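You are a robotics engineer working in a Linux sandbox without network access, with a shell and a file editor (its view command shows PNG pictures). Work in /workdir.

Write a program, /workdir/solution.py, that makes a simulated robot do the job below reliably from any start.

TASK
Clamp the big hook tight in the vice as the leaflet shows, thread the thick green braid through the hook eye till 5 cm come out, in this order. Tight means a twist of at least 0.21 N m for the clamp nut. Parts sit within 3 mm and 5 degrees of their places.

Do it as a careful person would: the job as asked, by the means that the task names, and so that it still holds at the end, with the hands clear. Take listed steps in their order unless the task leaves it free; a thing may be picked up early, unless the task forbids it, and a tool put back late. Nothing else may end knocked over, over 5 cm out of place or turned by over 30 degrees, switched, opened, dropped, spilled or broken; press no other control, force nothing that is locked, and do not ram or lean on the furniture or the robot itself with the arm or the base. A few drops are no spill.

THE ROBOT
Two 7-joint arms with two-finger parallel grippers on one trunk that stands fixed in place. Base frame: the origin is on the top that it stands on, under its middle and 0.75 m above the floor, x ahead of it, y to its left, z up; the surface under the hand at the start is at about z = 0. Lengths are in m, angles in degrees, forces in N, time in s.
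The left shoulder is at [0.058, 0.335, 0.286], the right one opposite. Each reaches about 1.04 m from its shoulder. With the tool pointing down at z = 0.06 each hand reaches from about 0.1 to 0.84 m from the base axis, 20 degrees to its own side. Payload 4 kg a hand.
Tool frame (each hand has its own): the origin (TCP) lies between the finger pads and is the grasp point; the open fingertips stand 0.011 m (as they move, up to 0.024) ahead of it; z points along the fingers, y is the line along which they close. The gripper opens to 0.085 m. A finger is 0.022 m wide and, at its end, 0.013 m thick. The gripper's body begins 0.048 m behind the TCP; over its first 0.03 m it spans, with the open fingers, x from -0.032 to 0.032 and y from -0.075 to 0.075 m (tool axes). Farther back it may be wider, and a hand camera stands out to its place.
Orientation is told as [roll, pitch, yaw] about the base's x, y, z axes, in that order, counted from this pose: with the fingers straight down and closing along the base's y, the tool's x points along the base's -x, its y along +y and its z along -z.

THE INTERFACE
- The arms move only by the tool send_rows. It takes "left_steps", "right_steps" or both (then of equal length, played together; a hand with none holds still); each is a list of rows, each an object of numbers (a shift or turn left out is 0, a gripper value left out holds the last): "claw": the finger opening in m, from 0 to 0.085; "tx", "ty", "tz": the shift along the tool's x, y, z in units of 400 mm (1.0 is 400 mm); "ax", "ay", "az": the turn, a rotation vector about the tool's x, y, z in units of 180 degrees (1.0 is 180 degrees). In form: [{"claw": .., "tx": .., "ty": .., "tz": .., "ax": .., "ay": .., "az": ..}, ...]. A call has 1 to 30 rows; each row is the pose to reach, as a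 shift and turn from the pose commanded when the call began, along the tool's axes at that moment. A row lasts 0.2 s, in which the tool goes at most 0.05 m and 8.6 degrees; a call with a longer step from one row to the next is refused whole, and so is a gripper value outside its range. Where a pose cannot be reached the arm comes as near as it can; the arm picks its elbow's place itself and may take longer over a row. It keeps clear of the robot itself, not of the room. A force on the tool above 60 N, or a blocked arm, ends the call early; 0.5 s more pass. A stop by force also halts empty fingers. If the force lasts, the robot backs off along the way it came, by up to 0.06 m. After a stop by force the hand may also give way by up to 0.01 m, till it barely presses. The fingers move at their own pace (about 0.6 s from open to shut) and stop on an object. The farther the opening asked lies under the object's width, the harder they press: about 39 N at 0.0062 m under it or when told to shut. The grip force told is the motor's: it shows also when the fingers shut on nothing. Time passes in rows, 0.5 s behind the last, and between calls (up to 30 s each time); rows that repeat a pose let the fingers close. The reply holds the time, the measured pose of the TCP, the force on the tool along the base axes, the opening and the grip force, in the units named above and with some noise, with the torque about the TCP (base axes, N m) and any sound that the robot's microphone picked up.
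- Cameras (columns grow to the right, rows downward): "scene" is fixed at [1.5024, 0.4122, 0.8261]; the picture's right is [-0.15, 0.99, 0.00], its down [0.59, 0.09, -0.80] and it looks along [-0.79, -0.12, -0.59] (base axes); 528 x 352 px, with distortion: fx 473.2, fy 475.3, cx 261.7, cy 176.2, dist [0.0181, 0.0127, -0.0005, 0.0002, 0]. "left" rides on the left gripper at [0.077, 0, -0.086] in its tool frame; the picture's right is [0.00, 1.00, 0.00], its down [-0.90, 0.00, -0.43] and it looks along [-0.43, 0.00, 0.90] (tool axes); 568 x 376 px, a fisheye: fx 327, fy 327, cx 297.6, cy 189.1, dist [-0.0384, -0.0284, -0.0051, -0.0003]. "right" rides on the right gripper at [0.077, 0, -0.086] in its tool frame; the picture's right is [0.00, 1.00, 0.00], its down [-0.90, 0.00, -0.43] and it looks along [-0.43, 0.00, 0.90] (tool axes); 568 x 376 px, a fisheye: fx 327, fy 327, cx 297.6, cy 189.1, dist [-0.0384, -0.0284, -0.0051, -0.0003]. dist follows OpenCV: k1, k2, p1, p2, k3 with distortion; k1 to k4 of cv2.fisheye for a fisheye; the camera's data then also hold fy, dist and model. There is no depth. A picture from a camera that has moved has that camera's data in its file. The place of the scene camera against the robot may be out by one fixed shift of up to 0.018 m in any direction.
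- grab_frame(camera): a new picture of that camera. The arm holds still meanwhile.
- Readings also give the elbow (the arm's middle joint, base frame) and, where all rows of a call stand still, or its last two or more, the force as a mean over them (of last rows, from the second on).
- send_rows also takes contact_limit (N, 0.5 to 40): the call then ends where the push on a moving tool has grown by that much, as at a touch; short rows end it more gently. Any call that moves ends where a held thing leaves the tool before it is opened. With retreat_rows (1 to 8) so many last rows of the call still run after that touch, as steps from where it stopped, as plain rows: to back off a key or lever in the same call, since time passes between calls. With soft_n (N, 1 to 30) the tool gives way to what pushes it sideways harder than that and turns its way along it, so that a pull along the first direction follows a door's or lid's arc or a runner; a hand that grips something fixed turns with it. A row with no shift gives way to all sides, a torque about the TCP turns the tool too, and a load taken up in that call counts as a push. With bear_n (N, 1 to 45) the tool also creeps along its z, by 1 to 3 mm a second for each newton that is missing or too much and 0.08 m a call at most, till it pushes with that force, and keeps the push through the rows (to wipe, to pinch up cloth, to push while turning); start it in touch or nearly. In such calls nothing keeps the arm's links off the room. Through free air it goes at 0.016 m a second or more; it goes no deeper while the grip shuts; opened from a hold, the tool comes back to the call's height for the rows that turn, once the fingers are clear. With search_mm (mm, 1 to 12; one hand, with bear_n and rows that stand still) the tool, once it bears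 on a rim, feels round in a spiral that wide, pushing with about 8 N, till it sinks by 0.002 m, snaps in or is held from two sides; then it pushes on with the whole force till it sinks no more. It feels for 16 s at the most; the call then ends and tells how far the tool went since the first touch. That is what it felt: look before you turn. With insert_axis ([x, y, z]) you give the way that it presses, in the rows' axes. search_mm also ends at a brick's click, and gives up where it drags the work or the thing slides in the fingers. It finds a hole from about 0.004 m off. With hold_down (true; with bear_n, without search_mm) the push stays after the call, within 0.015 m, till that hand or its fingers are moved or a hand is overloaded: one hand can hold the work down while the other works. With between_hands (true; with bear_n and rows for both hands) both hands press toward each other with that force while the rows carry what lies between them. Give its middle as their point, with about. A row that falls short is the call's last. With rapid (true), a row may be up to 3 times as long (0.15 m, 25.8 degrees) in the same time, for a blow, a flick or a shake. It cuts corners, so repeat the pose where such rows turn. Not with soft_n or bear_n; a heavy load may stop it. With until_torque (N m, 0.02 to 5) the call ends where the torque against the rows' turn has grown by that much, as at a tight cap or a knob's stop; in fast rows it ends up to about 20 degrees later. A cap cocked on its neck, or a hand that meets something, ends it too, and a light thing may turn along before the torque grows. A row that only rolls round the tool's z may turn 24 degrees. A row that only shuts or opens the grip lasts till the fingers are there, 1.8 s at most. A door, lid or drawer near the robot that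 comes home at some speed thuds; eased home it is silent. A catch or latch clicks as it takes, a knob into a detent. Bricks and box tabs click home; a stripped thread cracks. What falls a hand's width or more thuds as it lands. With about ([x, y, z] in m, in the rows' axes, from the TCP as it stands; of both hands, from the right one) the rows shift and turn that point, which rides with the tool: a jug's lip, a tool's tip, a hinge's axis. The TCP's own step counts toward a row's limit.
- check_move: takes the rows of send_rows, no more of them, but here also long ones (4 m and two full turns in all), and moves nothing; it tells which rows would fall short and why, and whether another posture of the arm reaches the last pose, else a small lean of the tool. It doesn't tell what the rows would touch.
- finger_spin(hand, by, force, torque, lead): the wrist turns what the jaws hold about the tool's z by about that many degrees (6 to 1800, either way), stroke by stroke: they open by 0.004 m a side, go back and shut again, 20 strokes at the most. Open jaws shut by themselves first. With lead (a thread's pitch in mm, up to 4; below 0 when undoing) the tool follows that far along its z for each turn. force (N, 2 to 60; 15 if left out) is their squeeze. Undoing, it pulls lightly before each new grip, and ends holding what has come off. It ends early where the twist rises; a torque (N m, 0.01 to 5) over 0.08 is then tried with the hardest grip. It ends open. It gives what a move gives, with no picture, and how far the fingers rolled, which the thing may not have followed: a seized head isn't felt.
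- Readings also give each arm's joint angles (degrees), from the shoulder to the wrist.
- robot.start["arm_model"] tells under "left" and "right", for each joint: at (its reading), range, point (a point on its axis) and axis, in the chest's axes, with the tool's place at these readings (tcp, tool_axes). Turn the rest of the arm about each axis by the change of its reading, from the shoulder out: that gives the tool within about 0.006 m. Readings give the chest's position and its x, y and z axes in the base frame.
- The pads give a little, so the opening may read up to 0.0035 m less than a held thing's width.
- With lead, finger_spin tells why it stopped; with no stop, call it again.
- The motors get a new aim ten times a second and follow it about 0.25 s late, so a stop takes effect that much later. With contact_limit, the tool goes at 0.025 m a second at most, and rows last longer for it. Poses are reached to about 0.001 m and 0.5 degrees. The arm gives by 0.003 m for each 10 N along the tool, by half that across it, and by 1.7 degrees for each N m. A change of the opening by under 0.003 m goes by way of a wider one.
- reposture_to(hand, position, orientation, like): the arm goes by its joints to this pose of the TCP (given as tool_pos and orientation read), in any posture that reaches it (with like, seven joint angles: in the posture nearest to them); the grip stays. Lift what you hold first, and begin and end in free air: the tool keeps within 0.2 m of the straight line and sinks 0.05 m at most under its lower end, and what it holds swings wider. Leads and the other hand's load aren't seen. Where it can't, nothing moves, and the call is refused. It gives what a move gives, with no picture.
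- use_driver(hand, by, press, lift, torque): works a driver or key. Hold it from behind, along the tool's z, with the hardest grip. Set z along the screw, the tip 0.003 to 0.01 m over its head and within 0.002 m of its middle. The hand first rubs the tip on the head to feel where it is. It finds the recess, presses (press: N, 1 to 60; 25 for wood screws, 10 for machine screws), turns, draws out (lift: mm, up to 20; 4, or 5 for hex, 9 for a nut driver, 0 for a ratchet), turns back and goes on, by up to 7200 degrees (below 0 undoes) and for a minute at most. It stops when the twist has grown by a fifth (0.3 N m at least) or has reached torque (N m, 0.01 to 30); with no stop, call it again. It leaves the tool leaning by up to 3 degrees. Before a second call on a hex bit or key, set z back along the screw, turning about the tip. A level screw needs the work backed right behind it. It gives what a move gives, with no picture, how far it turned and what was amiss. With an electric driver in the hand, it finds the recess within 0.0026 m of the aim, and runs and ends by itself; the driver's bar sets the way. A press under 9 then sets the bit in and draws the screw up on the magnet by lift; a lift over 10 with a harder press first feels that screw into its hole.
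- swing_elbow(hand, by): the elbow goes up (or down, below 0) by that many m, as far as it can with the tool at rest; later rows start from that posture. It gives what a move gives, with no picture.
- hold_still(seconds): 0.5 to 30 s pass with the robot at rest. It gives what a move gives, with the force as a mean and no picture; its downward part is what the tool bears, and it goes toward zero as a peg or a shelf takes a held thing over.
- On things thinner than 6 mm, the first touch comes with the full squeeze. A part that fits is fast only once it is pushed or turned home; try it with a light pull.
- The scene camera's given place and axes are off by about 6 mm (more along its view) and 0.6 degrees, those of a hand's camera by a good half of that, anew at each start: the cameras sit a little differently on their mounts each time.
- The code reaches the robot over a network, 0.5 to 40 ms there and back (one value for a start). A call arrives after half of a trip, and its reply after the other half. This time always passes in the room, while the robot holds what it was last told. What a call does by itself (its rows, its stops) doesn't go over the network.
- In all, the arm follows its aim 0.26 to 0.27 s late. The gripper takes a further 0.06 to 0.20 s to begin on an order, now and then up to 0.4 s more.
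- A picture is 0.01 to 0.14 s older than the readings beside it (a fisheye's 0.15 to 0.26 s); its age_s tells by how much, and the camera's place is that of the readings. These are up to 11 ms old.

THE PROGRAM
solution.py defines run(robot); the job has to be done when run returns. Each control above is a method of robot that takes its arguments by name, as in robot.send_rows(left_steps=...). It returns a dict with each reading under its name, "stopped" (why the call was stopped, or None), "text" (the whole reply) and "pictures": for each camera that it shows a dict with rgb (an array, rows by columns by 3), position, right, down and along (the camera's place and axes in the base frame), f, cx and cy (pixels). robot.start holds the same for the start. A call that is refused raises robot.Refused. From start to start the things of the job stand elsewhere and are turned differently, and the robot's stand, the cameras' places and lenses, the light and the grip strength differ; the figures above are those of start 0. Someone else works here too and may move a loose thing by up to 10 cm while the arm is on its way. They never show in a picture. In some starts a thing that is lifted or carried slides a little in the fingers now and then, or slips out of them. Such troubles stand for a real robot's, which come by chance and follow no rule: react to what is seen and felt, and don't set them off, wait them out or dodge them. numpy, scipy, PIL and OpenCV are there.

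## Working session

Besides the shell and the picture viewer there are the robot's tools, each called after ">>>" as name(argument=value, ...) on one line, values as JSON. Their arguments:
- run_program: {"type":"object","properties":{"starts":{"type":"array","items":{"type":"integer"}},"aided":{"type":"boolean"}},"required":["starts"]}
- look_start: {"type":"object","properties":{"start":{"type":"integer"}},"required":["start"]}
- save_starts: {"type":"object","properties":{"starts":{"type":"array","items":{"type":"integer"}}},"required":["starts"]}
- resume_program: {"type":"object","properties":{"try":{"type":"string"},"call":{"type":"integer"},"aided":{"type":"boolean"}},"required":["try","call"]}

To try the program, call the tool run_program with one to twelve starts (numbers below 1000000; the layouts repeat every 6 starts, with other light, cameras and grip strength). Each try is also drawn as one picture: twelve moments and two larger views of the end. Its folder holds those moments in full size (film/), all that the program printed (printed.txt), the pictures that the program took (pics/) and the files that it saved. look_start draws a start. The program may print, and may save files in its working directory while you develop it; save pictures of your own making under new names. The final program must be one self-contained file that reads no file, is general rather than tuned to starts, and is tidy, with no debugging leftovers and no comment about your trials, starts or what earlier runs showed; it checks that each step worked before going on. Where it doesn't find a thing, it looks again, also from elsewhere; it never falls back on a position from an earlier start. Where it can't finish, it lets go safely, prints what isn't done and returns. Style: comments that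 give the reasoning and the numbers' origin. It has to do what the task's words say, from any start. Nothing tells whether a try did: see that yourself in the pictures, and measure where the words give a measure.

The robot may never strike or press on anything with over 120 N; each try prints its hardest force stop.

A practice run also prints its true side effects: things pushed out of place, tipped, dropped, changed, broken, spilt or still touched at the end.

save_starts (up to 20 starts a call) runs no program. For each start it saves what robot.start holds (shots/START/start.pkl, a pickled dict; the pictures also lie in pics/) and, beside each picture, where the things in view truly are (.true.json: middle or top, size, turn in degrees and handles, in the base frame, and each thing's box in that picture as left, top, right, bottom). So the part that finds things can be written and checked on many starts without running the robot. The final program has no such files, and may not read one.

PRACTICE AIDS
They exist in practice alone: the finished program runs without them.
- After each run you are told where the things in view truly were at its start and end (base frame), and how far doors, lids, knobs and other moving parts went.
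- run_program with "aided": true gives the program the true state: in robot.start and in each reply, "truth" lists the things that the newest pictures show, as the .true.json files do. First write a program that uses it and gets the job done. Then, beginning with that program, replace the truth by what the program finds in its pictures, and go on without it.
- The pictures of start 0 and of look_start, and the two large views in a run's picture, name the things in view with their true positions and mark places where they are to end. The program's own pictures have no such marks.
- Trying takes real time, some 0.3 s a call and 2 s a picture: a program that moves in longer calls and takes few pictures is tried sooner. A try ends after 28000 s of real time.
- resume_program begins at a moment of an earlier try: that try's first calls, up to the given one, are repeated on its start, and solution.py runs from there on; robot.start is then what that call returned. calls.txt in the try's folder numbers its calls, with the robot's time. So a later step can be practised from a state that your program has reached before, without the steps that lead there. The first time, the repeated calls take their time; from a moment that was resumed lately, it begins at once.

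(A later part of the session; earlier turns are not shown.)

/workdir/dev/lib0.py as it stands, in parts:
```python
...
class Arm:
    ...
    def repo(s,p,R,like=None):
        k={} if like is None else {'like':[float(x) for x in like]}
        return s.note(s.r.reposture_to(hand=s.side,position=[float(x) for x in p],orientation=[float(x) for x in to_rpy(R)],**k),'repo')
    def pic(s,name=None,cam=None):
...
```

```bash
cd /workdir; ls runs/002_start0 runs/002_start0/*/ | head -80; head -c 5000 runs/002_start0/printed.txt | tail -c 3000; cat runs/002_start0/calls.txt | head; cat > dev/mont.py <<'EOF'
import sys,pickle,cv2,numpy as np,os
# usage: mont.py out scale cols files...
out,sc,cols=sys.argv[1],float(sys.argv[2]),int(sys.argv[3])
ims=[]
for f in sys.argv[4:]:
    crop=None
    if ':' in f: f,c=f.split(':'); crop=[int(x) for x in c.split(',')]
    im=pickle.load(open(f,'rb'))['rgb'][:,:,::-1] if f.endswith('.pkl') else cv2.imread(f)
    if crop: im=im[crop[1]:crop[3],crop[0]:crop[2]]
    im=cv2.resize(np.ascontiguousarray(im),None,fx=sc,fy=sc,interpolation=cv2.INTER_CUBIC if sc>=1 else cv2.INTER_AREA)
    cv2.putText(im,os.path.basename(f),(4,14),0,0.5,(0,255,255),1)
    ims.append(im)
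h=max(i.shape[0] for i in ims); w=max(i.shape[1] for i in ims)
ims=[cv2.copyMakeBorder(i,0,h-i.shape[0],0,w-i.shape[1],0) for i in ims]
while len(ims)%cols: ims.append(np.zeros_like(ims[0]))
cv2.imwrite(out,np.vstack([np.hstack(ims[i:i+cols]) for i in range(0,len(ims),cols)]))
EOF
D=runs/002_start0; find $D -name '*.pkl'
```

```text
runs/002_start0:
board0.pkl
braid0.pkl
calls.txt
disc0.pkl
film
film.png
hook0.pkl
hook1.pkl
hook2.pkl
leaf.pkl
leaf0.pkl
leaf1.pkl
leaf2.pkl
leaf3.pkl
leaf4.pkl
leaf5.pkl
pics
printed.txt
solution.py
vice0.pkl
vice1.pkl
vice2.pkl
vice3.pkl
vice4.pkl

runs/002_start0/film/:
00_0s.png
01_13s.png
02_13s.png
03_19s.png
04_25s.png
05_33s.png
06_33s.png
07_39s.png
08_46s.png
09_52s.png
10_52s.png
11_55s.png

runs/002_start0/pics/:
000_left.json
000_left.png
000_right.json
000_right.png
000_scene.json
000_scene.png
004_right.json
004_right.png
005_right.json
005_right.png
007_right.json
007_right.png
009_right.json
009_right.png
012_right.json
012_right.png
014_right.json
014_right.png
016_right.json
016_right.png
018_right.json
018_right.png
022_right.json
022_right.png
024_right.json
024_right.png
028_right.json
028_right.png
030_right.json
030_right.png
032_right.json
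032_right.png
037_left.json
037_left.png
040_left.json
040_left.png
042_left.json
042_left.png
045_left.json
en': [0.0, 0.002]}, {'name': 'rig tub', 'centre': [0.279, 0.633, 0.03], 'size': [0.162, 0.09, 0.061], 'yaw': 45.0, 'tilt': 0, 'foot_top_z': [0.0, 0.061]}, {'name': 'ink pad lid', 'centre': [0.401, 0.794, 0.016], 'handles': [[0.374, 0.822, 0.016]], 'moves': 'turns', 'axis': [-0.71, -0.71, 0.0], 'pivot': [0.427, 0.768, 0.017], 'now': 180.0, 'shut_open': [0.0, 180.0]}]
rows right t 1.6 p [0.4995, -0.0504, 0.3288] o [0.1, 0.1, 0.0] F [0.5, -0.2, 1.3] T [0.0, 0.04, 0.0] w 0.0853 0.1 q [33.3, 29.4, 2.0, 63.1, -1.1, 87.5, 148.4] stop None []
repo right t 12.7 p [0.4037, 0.0281, 0.2811] o [-0.4, -35.0, 135.3] F [-0.7, -0.2, 0.4] T [-0.02, 0.01, 0.0] w 0.0853 0.0 q [37.7, 33.1, 19.8, 77.7, -41.9, 89.2, -56.6] stop None []
dict_keys(['stopped', 'text', 'taken', 'truth', 'pictures'])
rows right t 15.1 p [0.2757, 0.1563, 0.2723] o [0.6, -25.2, 134.7] F [0.7, 0.4, -0.1] T [0.0, 0.02, 0.05] w 0.0853 0.1 q [62.8, 29.4, 18.1, 80.2, -35.4, 74.5, -81.5] stop None []
rows right t 16.5 p [0.3656, 0.2476, 0.2713] o [-0.3, -24.6, 135.2] F [0.2, 0.6, -0.2] T [-0.01, -0.01, -0.01] w 0.0853 0.0 q [56.8, 48.2, 17.3, 45.2, -37.5, 88.1, -88.7] stop None []
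rows right t 19.3 p [0.1803, 0.0705, 0.2748] o [0.0, -25.2, 134.9] F [-0.3, -0.1, -0.1] T [-0.01, -0.01, -0.02] w 0.0853 0.0 q [67.3, 12.7, 15.1, 104.4, -32.0, 63.6, -83.1] stop None []
rows right t 20.7 p [0.2345, 0.0134, 0.1747] o [0.1, -15.3, 135.2] F [0.3, -1.2, 0.5] T [0.01, 0.0, -0.02] w 0.0853 0.1 q [65.6, 19.1, 19.2, 113.9, -28.1, 51.0, -73.8] stop None []
rows right t 22.9 p [0.3231, 0.1062, 0.1754] o [0.1, -14.8, 134.6] F [-0.3, 0.2, -0.8] T [-0.06, -0.02, -0.01] w 0.0853 0.1 q [61.9, 33.4, 19.0, 89.1, -28.7, 61.9, -76.8] stop None []
rows right t 24.3 p [0.4252, 0.1921, 0.2138] o [0.0, -9.9, 135.3] F [0.3, 0.3, -0.2] T [-0.02, 0.01, -0.01] w 0.0853 0.1 q [57.9, 49.7, 20.7, 49.1, -25.7, 84.0, -85.9] stop None []
rows right t 25.3 p [0.4249, 0.1904, 0.2758] o [-0.2, -9.9, 135.3] F [0.4, 0.5, 0.0] T [0.05, 0.04, 0.0] w 0.0853 0.1 q [56.6, 48.4, 20.6, 39.8, -25.3, 93.5, -88.9] stop None []
rows right t 26.6 p [0.4852, 0.1505, 0.1879] o [0.2, -0.2, 135.0] F [-0.3, -0.2, -0.2] T [-0.01, 0.02, 0.03] w 0.0853 0.0 q [57.4, 52.9, 25.9, 47.4, -20.7, 83.4, -83.5] stop None []
rows right t 28.2 p [0.5199, 0.1157, 0.1591] o [-0.1, -35.0, 134.9] F [-0.1, 1.2, -0.2] T [-0.01, 0.01, -0.01] w 0.0853 0.1 q [31.9, 59.8, 9.9, 46.1, -41.5, 88.5, -64.7] stop None []
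rows right t 30.1 p [0.4876, 0.1508, 0.1883] o [-0.3, 0.3, 135.1] F [0.6, -0.5, -0.6] T [0.0, 0.0, 0.01] w 0.0853 0.0 q [57.4, 52.8, 25.3, 47.5, -19.8, 82.7, -83.8] stop None []
rows right t 33.0 p [0.4872, 0.1682, 0.1891] o [0.0, -0.1, -134.9] F [0.2, -0.3, 0.1] T [0.0, 0.0, 0.03] w 0.0853 0.0 q [52.0, 54.8, 8.7, 40.7, -7.1, 85.0, -1.2] stop None []
rows right t 34.6 p [0.4937, 0.1758, 0.1809] o [-0.2, -7.5, -135.0] F [-0.2, 0.2, -0.4] T [0.02, -0.03, -0.05] w 0.0853 0.0 q [49.2, 72.3, 8.4, 3.7, -9.0, 111.5, -3.9] stop None []
rows right t 37.0 p [0.455, 0.1375, 0.2048] 1 1.6 s send_rows
2 12.7 s reposture_to
3 12.7 s grab_frame
4 12.8 s grab_frame
5 15.1 s send_rows
6 15.1 s grab_frame
7 16.5 s send_rows
8 16.5 s grab_frame
9 19.3 s send_rows
10 19.3 s grab_frame
runs/002_start0/vice1.pkl
runs/002_start0/disc0.pkl
runs/002_start0/leaf2.pkl
runs/002_start0/vice4.pkl
runs/002_start0/braid0.pkl
runs/002_start0/vice2.pkl
runs/002_start0/hook0.pkl
runs/002_start0/leaf1.pkl
runs/002_start0/hook1.pkl
runs/002_start0/hook2.pkl
runs/002_start0/leaf4.pkl
runs/002_start0/leaf5.pkl
runs/002_start0/vice0.pkl
runs/002_start0/board0.pkl
runs/002_start0/leaf0.pkl
runs/002_start0/leaf3.pkl
runs/002_start0/vice3.pkl
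runs/002_start0/leaf.pkl
```

```bash
cd /workdir; D=runs/002_start0; python3 dev/mont.py v/a.png 1.5 2 $D/leaf.pkl $D/leaf2.pkl $D/leaf0.pkl $D/leaf1.pkl $D/leaf4.pkl $D/leaf5.pkl; python3 dev/mont.py v/b.png 1.5 2 $D/vice[0-4].pkl $D/board0.pkl;  python3 dev/mont.py v/c.png 1.5 2 $D/hook[0-2].pkl $D/disc0.pkl $D/braid0.pkl $D/leaf3.pkl
```

```text
(no output)
```

View /workdir/v/a.png

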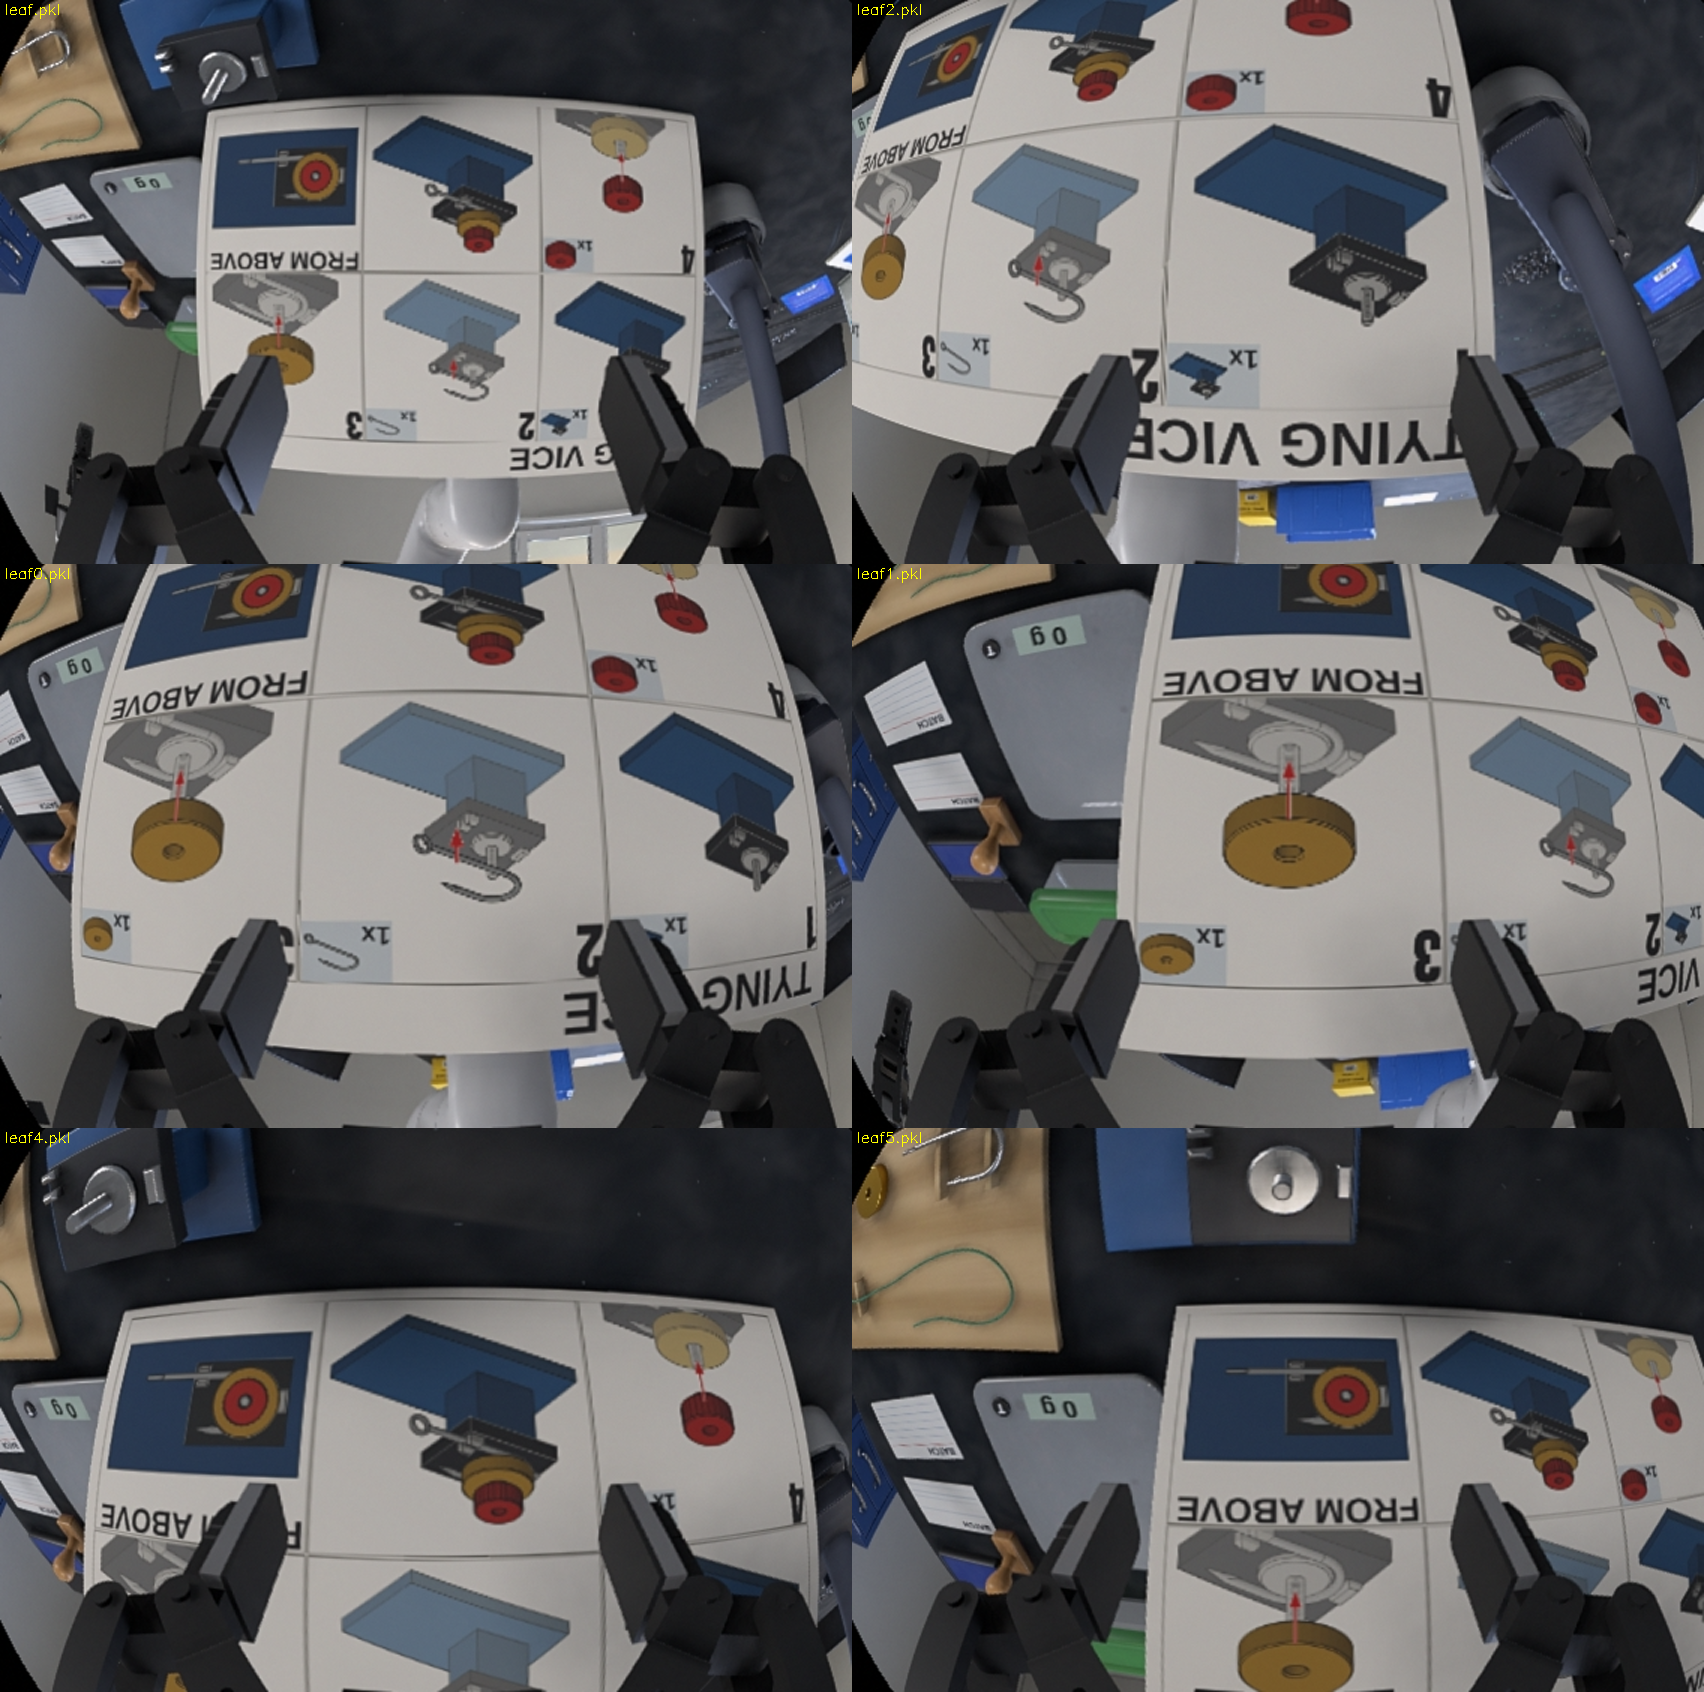

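View /workdir/v/b.png

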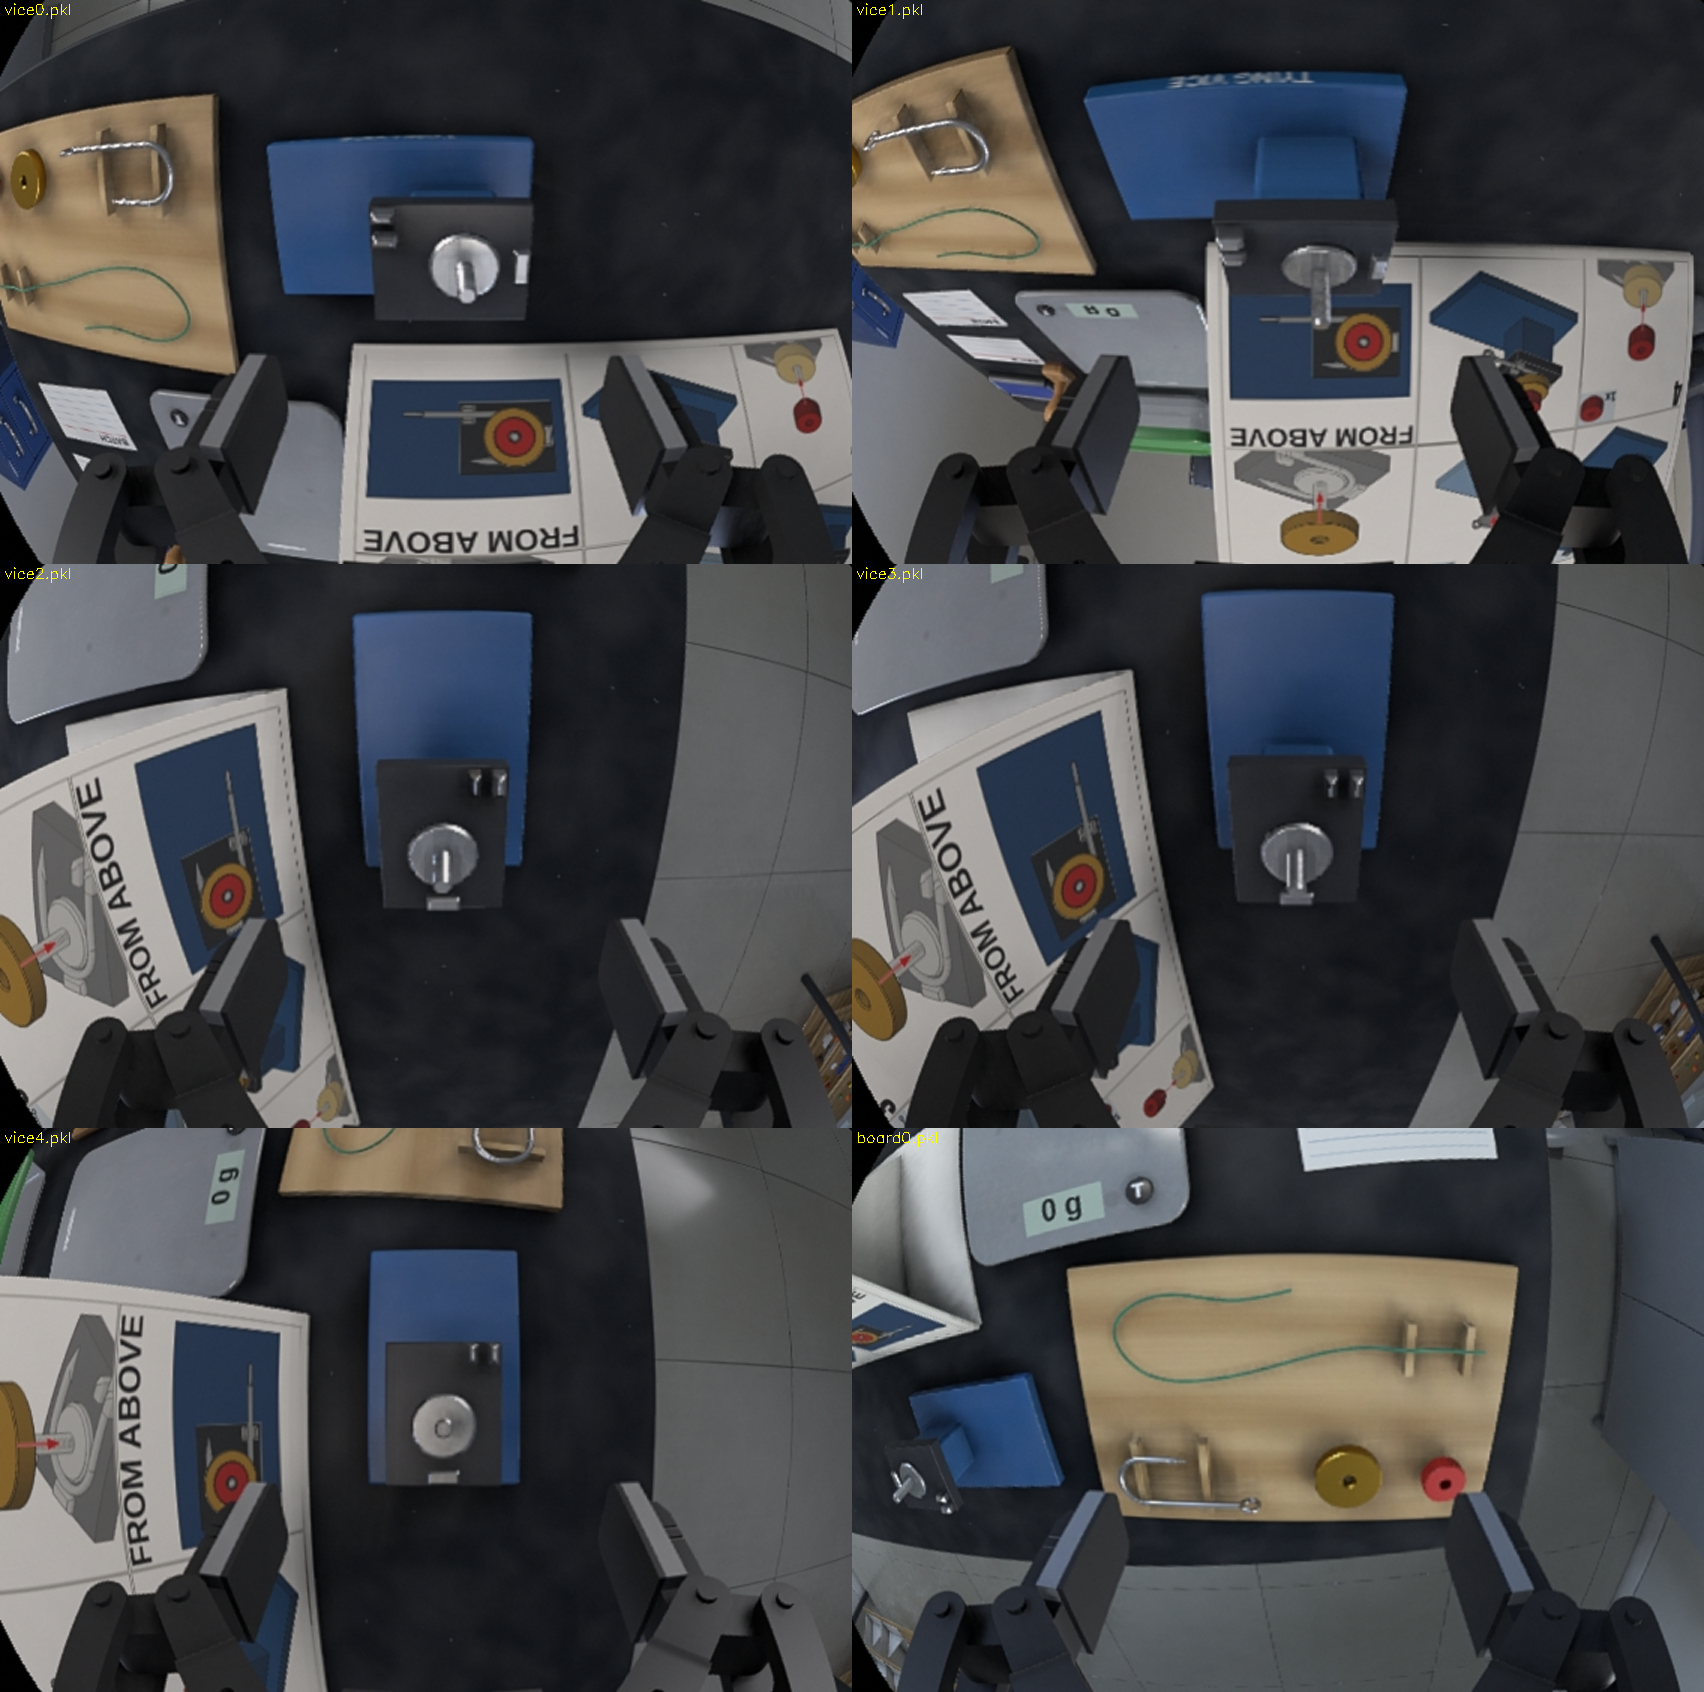

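View /workdir/v/c.png

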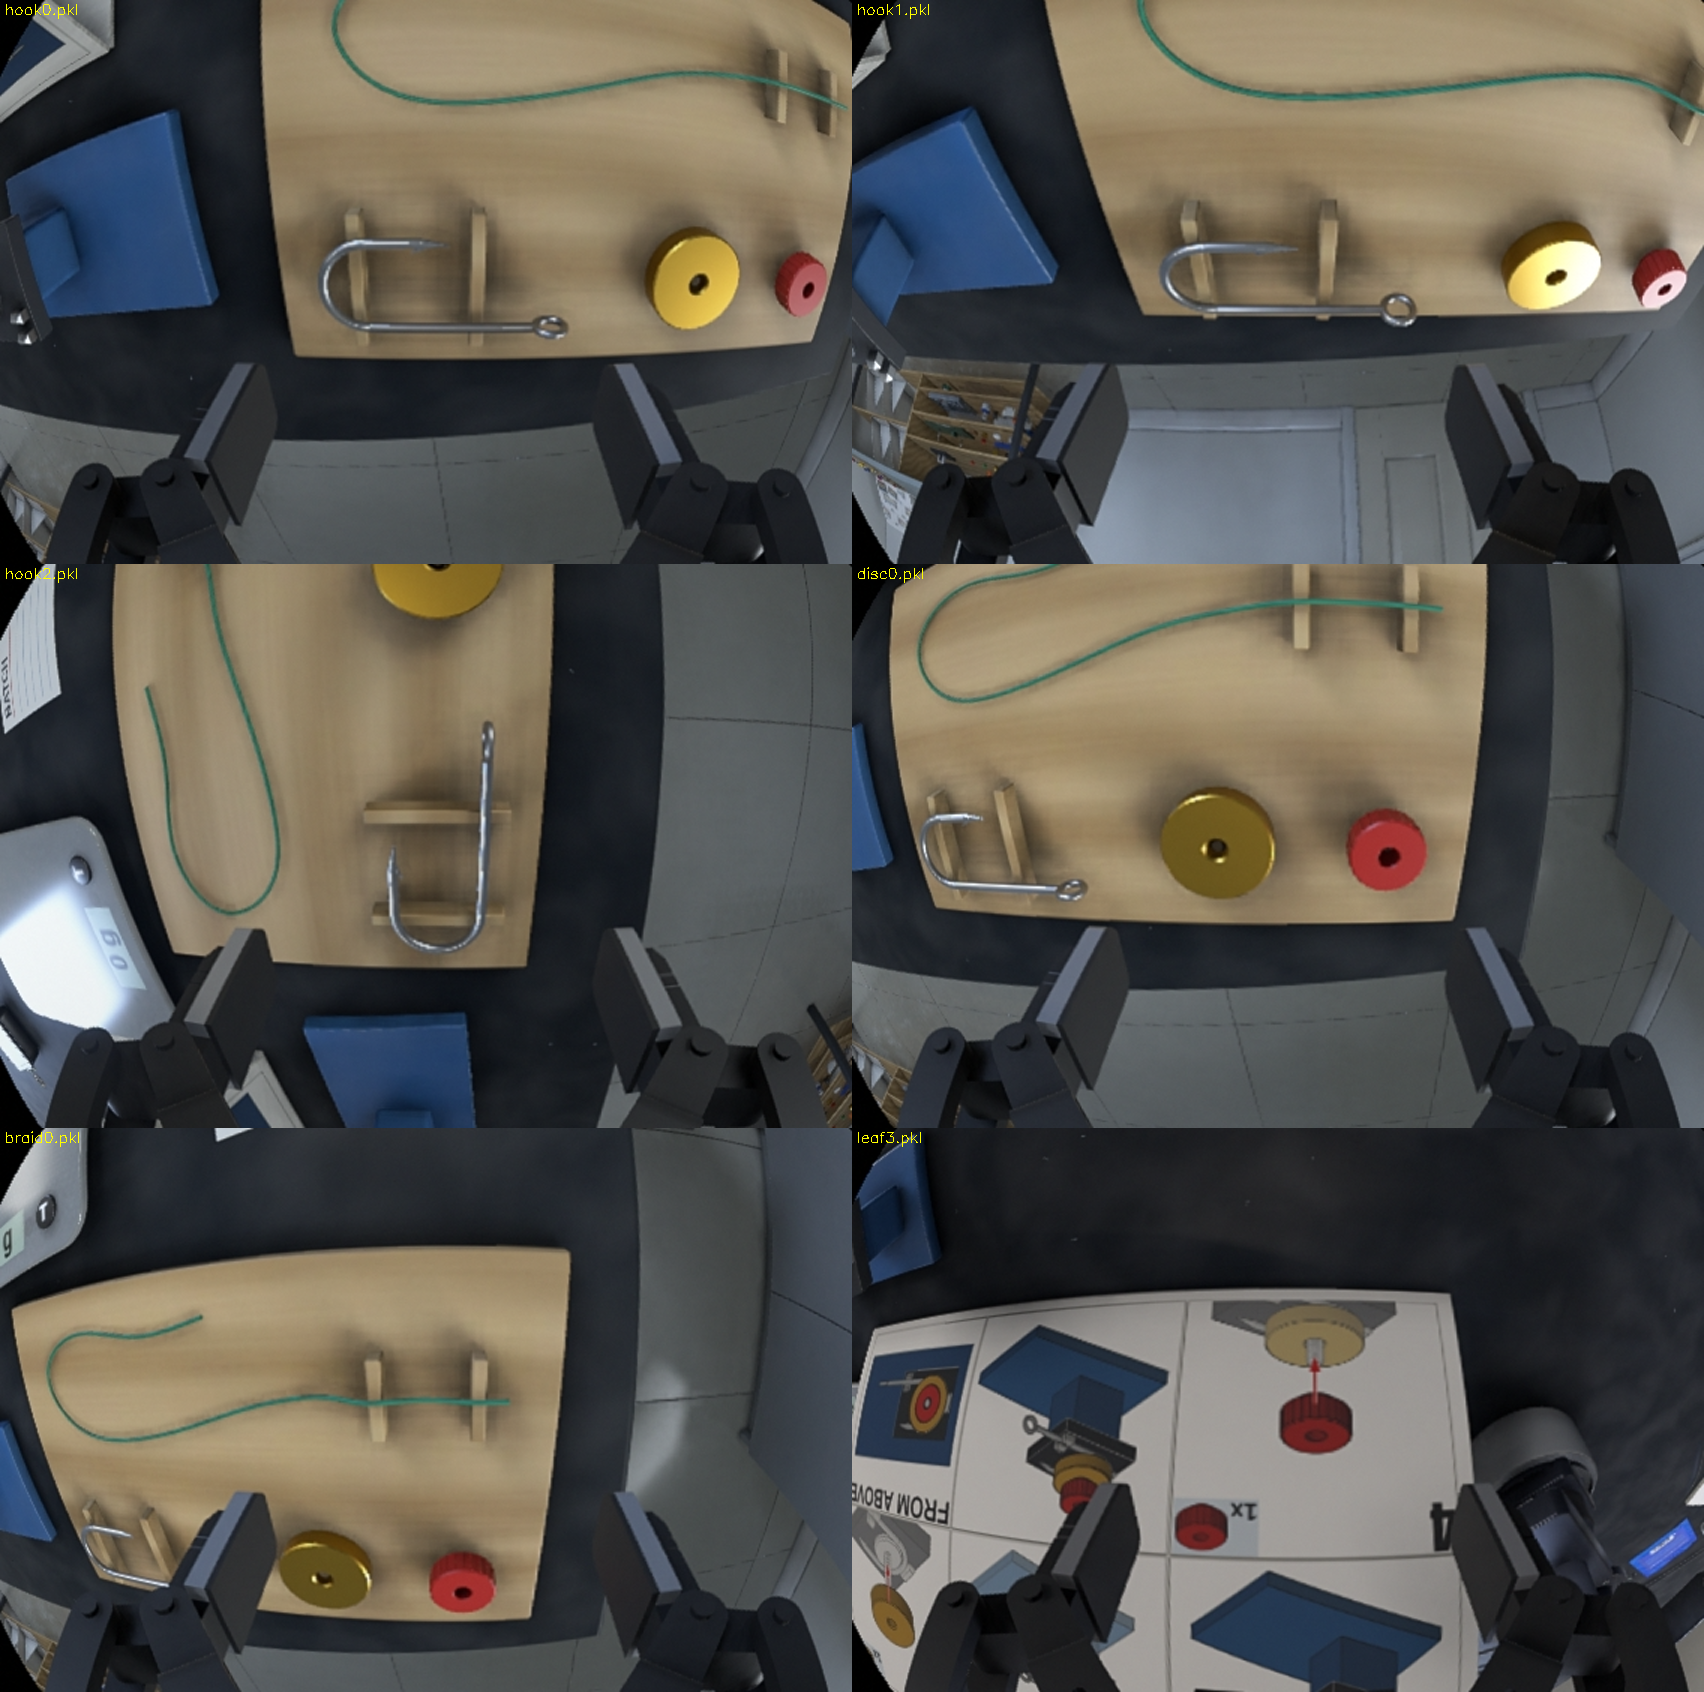

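```bash
cd /workdir/dev && cat > geo.py <<'EOF'
import numpy as np, cv2, pickle
from scipy.spatial.transform import Rotation as Rot
from scipy.optimize import least_squares
def load(f): return pickle.load(open(f,'rb'))
def campose(pic,cal=None):
    M=np.array([pic['right'],pic['down'],pic['along']]).T
    U,_,Vt=np.linalg.svd(M); M=U@Vt
    c=np.array(pic['position'],float)
    if cal is not None:
        c=c+M@cal[:3]; M=M@Rot.from_rotvec(cal[3:6]).as_matrix()
    return c,M
def project(pic,P,cal=None):
    c,M=campose(pic,cal); X=(np.asarray(P,float)-c)@M
    r=np.hypot(X[...,0],X[...,1]); th=np.arctan2(r,X[...,2]); k=pic['dist']
    t2=th*th; td=th*(1+t2*(k[0]+t2*(k[1]+t2*(k[2]+t2*k[3]))))
    s=td/np.maximum(r,1e-12)
    return np.stack([pic['f']*s*X[...,0]+pic['cx'],pic['fy']*s*X[...,1]+pic['cy']],-1)
def camrays(pic,px):
    px=np.asarray(px,float); x=(px[...,0]-pic['cx'])/pic['f']; y=(px[...,1]-pic['cy'])/pic['fy']
    td=np.hypot(x,y); th=td.copy(); k=pic['dist']
    for _ in range(20):
        t2=th*th; th=td/(1+t2*(k[0]+t2*(k[1]+t2*(k[2]+t2*k[3]))))
    s=np.sin(th)/np.maximum(td,1e-12)
    return np.stack([x*s,y*s,np.cos(th)],-1)
def rays(pic,px,cal=None):
    c,M=campose(pic,cal); return c,camrays(pic,px)@M.T
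def onplane(pic,px,z,cal=None):
    c,d=rays(pic,px,cal); return c+d*((z-c[2])/d[...,2])[...,None]
def ortho(pic,o,eu,ev,w,h,res,cal=None):
    # picture right = eu, up = ev, centre o
    a=(np.arange(w)-w/2)*res; b=(h/2-np.arange(h))*res
    P=np.asarray(o)+a[None,:,None]*np.asarray(eu)+b[:,None,None]*np.asarray(ev)
    px=project(pic,P,cal).astype(np.float32)
    return cv2.remap(pic['rgb'],px[...,0],px[...,1],cv2.INTER_CUBIC)
def grid(im,res,step=0.01):
    im=im.copy(); h,w=im.shape[:2]; ov=im.copy()
    n=int(w/2*res/step)
    for i in range(-n,n+1):
        x=int(round(w/2+i*step/res)); cv2.line(ov,(x,0),(x,h),(0,255,255),1); cv2.putText(im,str(int(round(i*step*1000))),(x+1,10),0,0.35,(255,255,0),1)
    n=int(h/2*res/step)
    for i in range(-n,n+1):
        y=int(round(h/2-i*step/res)); cv2.line(ov,(0,y),(w,y),(0,255,255),1); cv2.putText(im,str(int(round(i*step*1000))),(0,y-1),0,0.35,(255,255,0),1)
    return cv2.addWeighted(im,0.75,ov,0.25,0)
def matches(pics,verbose=False):
    sift=cv2.SIFT_create(contrastThreshold=0.02,enable_precise_upscale=True)
    F=[]
    for p in pics:
        g=cv2.cvtColor(p['rgb'],cv2.COLOR_RGB2GRAY)
        k,d=sift.detectAndCompute(g,None); F.append((np.array([x.pt for x in k]),d,np.array([x.size for x in k])))
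    out=[]
    for i in range(len(pics)):
        for j in range(i):
            m=cv2.BFMatcher().knnMatch(F[i][1],F[j][1],k=2)
            m=[a for a,b in m if a.distance<0.75*b.distance and F[i][2][a.queryIdx]<8]
            if not m: continue
            a=F[i][0][[x.queryIdx for x in m]]; b=F[j][0][[x.trainIdx for x in m]]
            out.append((i,j,a,b))
    return out
def epi(pics,M,cal):
    r=[];D=[]
    for i,j,a,b in M:
        c1,d1=rays(pics[i],a,cal); c2,d2=rays(pics[j],b,cal)
        n=np.cross(d1,d2); s=np.linalg.norm(n,axis=1); n/=s[:,None]
        t=c2-c1
        l1=np.einsum('ij,ij->i',np.cross(t,d2),n)/s; l2=np.einsum('ij,ij->i',np.cross(t,d1),n)/s
        r.append(n@t/np.hypot(l1,l2)*327); D.append(np.stack([l1,l2,s],1))
    return np.concatenate(r),np.concatenate(D)
def calib(pics):
    M=matches(pics); cal=np.zeros(6)
    for thr,fs in ((12,2),(3,0.5),(1.0,0.3)):
        r,D=epi(pics,M,cal); ok=(np.abs(r)<thr)&(D[:,:2].min(1)>0.14)&(D[:,:2].max(1)<0.8)&(D[:,2]>0.1)
        s=least_squares(lambda c:np.r_[epi(pics,M,c)[0][ok],c[:3]/0.004*0.3,c[3:]/0.006*0.3],cal,loss='cauchy',f_scale=fs,x_scale=0.001)
        cal=s.x
    cov=np.linalg.inv(s.jac.T@s.jac)*0.3**2
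    print(ok.sum(),len(ok),'med',np.median(np.abs(s.fun)),'cal mm',np.round(cal[:3]*1e3,2),'deg',np.round(np.degrees(cal[3:]),3),'sd',np.round(np.sqrt(np.diag(cov))*1e3,2))
    return cal
EOF
python3 -c "
from geo import *
D='../runs/002_start0/'
R=[load(D+n+'.pkl') for n in 'leaf leaf0 leaf1 leaf2 leaf3 leaf4 leaf5 vice0 vice1 vice2 vice3 vice4'.split()]
L=[load(D+n+'.pkl') for n in 'hook0 hook1 hook2 disc0 braid0 board0'.split()]
st=load('../shots/0/start.pkl')
cr=calib(R); calib(R[::2]); calib(R[1::2]); cl=calib(L+[st['pictures']['left']])
pickle.dump((cl,cr),open('cal0.pkl','wb'))
for p in R[:3]+L[:3]:
    c,M=campose(p); print(p['R'].T@(c-p['p']), (p['R'].T@M).round(4).ravel())
"
```

```text
2072 7153 med 0.3594988822948092 cal mm [ 3.54  0.64 -4.6 ] deg [-0.524  0.024  0.099] sd [0.11 0.1  0.09 0.33 0.35 0.19]
655 1834 med 0.27401096879983916 cal mm [ 7.55 -2.59  1.63] deg [ 0.125 -0.375  0.694] sd [0.28 0.24 0.32 0.97 0.63 0.34]
504 1318 med 0.21042360694565612 cal mm [ 1.32 -0.47 -3.81] deg [-0.967  0.267  0.046] sd [0.26 0.27 0.24 0.93 0.88 0.42]
72 1030 med 0.30937076118520646 cal mm [ 2.63 -6.42  0.46] deg [-0.317  0.76  -0.446] sd [0.25 0.46 0.6  1.16 0.85 0.98]
[ 0.07735924  0.00019926 -0.08664363] [-1.500e-03 -9.024e-01 -4.308e-01  1.000e+00 -1.900e-03  5.000e-04
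 -1.300e-03 -4.308e-01  9.024e-01]
[ 7.70650509e-02  6.63768776e-05 -8.66644883e-02] [-1.800e-03 -9.026e-01 -4.305e-01  1.000e+00 -1.900e-03 -2.000e-04
 -6.000e-04 -4.305e-01  9.026e-01]
[ 0.07723008 -0.00043483 -0.08627946] [-1.700e-03 -9.022e-01 -4.313e-01  1.000e+00 -1.800e-03 -2.000e-04
 -6.000e-04 -4.313e-01  9.022e-01]
[ 0.07711068  0.00044263 -0.08709952] [-0.0017 -0.9028 -0.4301  1.     -0.0012 -0.0016  0.001  -0.4301  0.9028]
[ 0.07675739  0.00052447 -0.08694319] [-5.000e-04 -9.032e-01 -4.293e-01  1.000e+00  7.000e-04 -2.600e-03
  2.600e-03 -4.293e-01  9.031e-01]
[ 0.07673278 -0.00040769 -0.08699911] [-1.200e-03 -9.023e-01 -4.311e-01  1.000e+00 -1.100e-03 -4.000e-04
 -1.000e-04 -4.311e-01  9.023e-01]
```

```bash
cd /workdir/dev && cat > t1.py <<'EOF'
from geo import *
np.set_printoptions(precision=3,suppress=True,linewidth=160)
D='../runs/002_start0/'
names='leaf leaf0 leaf1 leaf2 leaf3 leaf4 leaf5 vice0 vice1 vice2 vice3 vice4'.split()
R=[load(D+n+'.pkl') for n in names]
u=np.array([.7071,.7071,0]); v=np.array([-.7071,.7071,0]); z=np.array([0,0,1.])
# plane of the leaflet from triangulated matches
M=matches(R); P=[]
for i,j,a,b in M:
    c1,d1=rays(R[i],a); c2,d2=rays(R[j],b)
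    r,Dd=epi(R,[(i,j,a,b)],None); ok=(abs(r)<5)&(Dd[:,2]>0.25)&(Dd[:,0]>0.14)&(Dd[:,0]<0.5)
    P.append((c1+d1*Dd[:,:1])[ok])
P=np.vstack(P)-[0.495,0.177,0]; Q=np.c_[P@u,P@v,P[:,2]]
Q=Q[(Q[:,2]>0.02)&(Q[:,0]<0.03)&(Q[:,1]>0.08)]
s=least_squares(lambda x:x[0]+x[1]*Q[:,0]+x[2]*Q[:,2]-Q[:,1],[0.09,0,0.5],loss='cauchy',f_scale=0.002); print(s.x,len(Q))
x=s.x; eu=u+x[1]*v; eu/=np.linalg.norm(eu); ev=z+x[2]*v; ev-=eu*(ev@eu); ev/=np.linalg.norm(ev)
o=np.array([0.495,0.177,0])-0.175*u+0.133*z+(x[0]-0.175*x[1]+0.133*x[2])*v
res=0.0005;W,H=900,660
O=[ortho(p,o,eu,ev,W,H,res) for p in R]
cv2.imwrite('../v/a.png',np.vstack([np.hstack(O[i:i+2]) for i in (0,6)])[:,:,::-1])
G=[cv2.cvtColor(i,cv2.COLOR_RGB2GRAY).astype(np.float32) for i in O]
G=[cv2.GaussianBlur(g,(0,0),1.2) for g in G]
pts=cv2.goodFeaturesToTrack(G[0],300,0.03,14,blockSize=9)[:,0].round().astype(int)
obs=[]
for k,(a,b) in enumerate(pts):
    h=12;S=24
    if min(a,b)<h+S or a>=W-h-S or b>=H-h-S: continue
    T=G[0][b-h:b+h+1,a-h:a+h+1]
    for i,g in enumerate(G):
        c=cv2.matchTemplate(g[b-h-S:b+h+S+1,a-h-S:a+h+S+1],T,cv2.TM_CCOEFF_NORMED)
        _,m,_,(x0,y0)=cv2.minMaxLoc(c)
        if m<0.95 or not(0<x0<2*S and 0<y0<2*S): continue
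        w=c[y0-1:y0+2,x0-1:x0+2]; gx=(w[1,2]-w[1,0])/2; gy=(w[2,1]-w[0,1])/2
        Hs=np.array([[w[1,2]+w[1,0]-2*w[1,1],(w[2,2]+w[0,0]-w[0,2]-w[2,0])/4],[0,w[2,1]+w[0,1]-2*w[1,1]]]);Hs[1,0]=Hs[0,1]
        if np.linalg.eigvalsh(Hs)[1]>-0.008: continue
        d=-np.linalg.solve(Hs,[gx,gy])
        X=o+(a+x0-S+d[0]-W/2)*res*eu+(H/2-(b+y0-S+d[1]))*res*ev
        obs.append((k,i,*project(R[i],X)))
obs=np.array(obs); print(len(obs),np.bincount(obs[:,1].astype(int)))
pickle.dump((obs,o,eu,ev),open('obs.pkl','wb'))
K=obs[:,0].astype(int); I=obs[:,1].astype(int)
def resid(x,free=False,intr=False):
    cal=x[:6]; n=np.cross(eu,ev)+x[6]*eu+x[7]*ev; n/=np.linalg.norm(n); d0=n@o+x[8]
    X=np.zeros((len(obs),3)); L=np.zeros(len(obs))
    for i,p in enumerate(R):
        m=I==i; p=dict(p)
        if intr: p['f']*=1+x[9]; p['fy']*=1+x[9]; p['cx']+=x[10]*327; p['cy']+=x[11]*327; p['dist']=p['dist']+[x[12],0,0,0]
        c,d=rays(p,obs[m,2:],cal+(x[13+6*i:19+6*i] if free else 0))
        L[m]=(d0-n@c)/(d@n); X[m]=c+d*L[m][:,None]
    mean=np.stack([np.bincount(K,X[:,j]) for j in range(3)],1)/np.maximum(np.bincount(K),1)[:,None]
    e=(X-mean[K])/L[:,None]*327
    r=np.r_[e@eu,e@ev]
    if free: r=np.r_[r,x[13:]/np.tile([.0005]*3+[.002]*3,len(R))*0.2]
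    return r
for free,intr in ((0,0),(0,1),(1,0),(1,1)):
    s=least_squares(resid,np.zeros(13+72*free),args=(free,intr),loss='cauchy',f_scale=0.3,x_scale=0.001)
    print(free,intr,'med',np.median(abs(s.fun)),s.x[:3]*1e3,np.degrees(s.x[3:6]),s.x[9:13])
    if free: print(s.x[13:].reshape(-1,6)*[1e3,1e3,1e3,57.3,57.3,57.3])
EOF
python3 t1.py
```

```text
[ 0.085 -0.014  0.571] 2740
939 [153  86  98 108  77  64  73  46  75  58  54  47]
0 0 med 0.8002072958242836 [ 2.828  2.575 -3.263] [-0.033  0.019 -0.001] [0. 0. 0. 0.]
0 1 med 0.7884422068672376 [ 2.789  2.542 -2.872] [-0.029 -0.021 -0.01 ] [ 0.002  0.     0.    -0.003]
1 0 med 0.09170466019113577 [ 1.644  1.153 -3.406] [-0.322  0.185  0.051] [ 0.15   0.212 -0.123 -0.267]
[[-0.024 -0.23   0.235 -0.097 -0.051 -0.046]
 [ 0.219  0.352  0.692  0.014 -0.007 -0.023]
 [ 1.343 -0.074 -0.327  0.07   0.275  0.269]
 [ 0.05   0.235 -0.423 -0.005 -0.039 -0.069]
 [-0.224  0.19   0.618 -0.116  0.063  0.032]
 [-1.184 -0.175 -0.33   0.024 -0.037 -0.032]
 [ 0.604  0.37  -0.372  0.055  0.122  0.084]
 [-0.153  0.152 -0.722 -0.06  -0.1   -0.074]
 [-0.143 -0.395 -0.291  0.802 -0.05   0.156]
 [-0.133  0.14   0.849  0.039 -0.059  0.417]
 [ 0.037 -0.151  0.209  0.085  0.065 -0.042]
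 [ 0.009 -1.046  0.329 -0.281  0.03  -0.077]]
1 1 med 0.08916634669464019 [ 1.418  0.906 -2.822] [-0.596  0.264  0.059] [0.001 0.001 0.004 0.   ]
[[-0.046 -0.385  0.209 -0.089 -0.053 -0.036]
 [ 0.159  0.465  0.578  0.058 -0.009  0.002]
 [ 1.071 -0.231 -0.376  0.094  0.332  0.391]
 [ 0.111  0.243 -0.522  0.021 -0.064 -0.13 ]
 [-0.132  0.183  0.714 -0.133 -0.009 -0.054]
 [-1.1   -0.038 -0.367  0.029 -0.057 -0.042]
 [ 0.624  0.301 -0.312  0.04   0.164  0.168]
 [-0.157  0.143 -0.46  -0.118 -0.029 -0.029]
 [-0.326 -0.464 -0.079  0.805  0.033  0.217]
 [-0.066  0.225  0.758  0.011 -0.08   0.443]
 [ 0.11  -0.069  0.091  0.059  0.042 -0.003]
 [-0.077 -0.778  0.258 -0.293  0.045 -0.064]]
```

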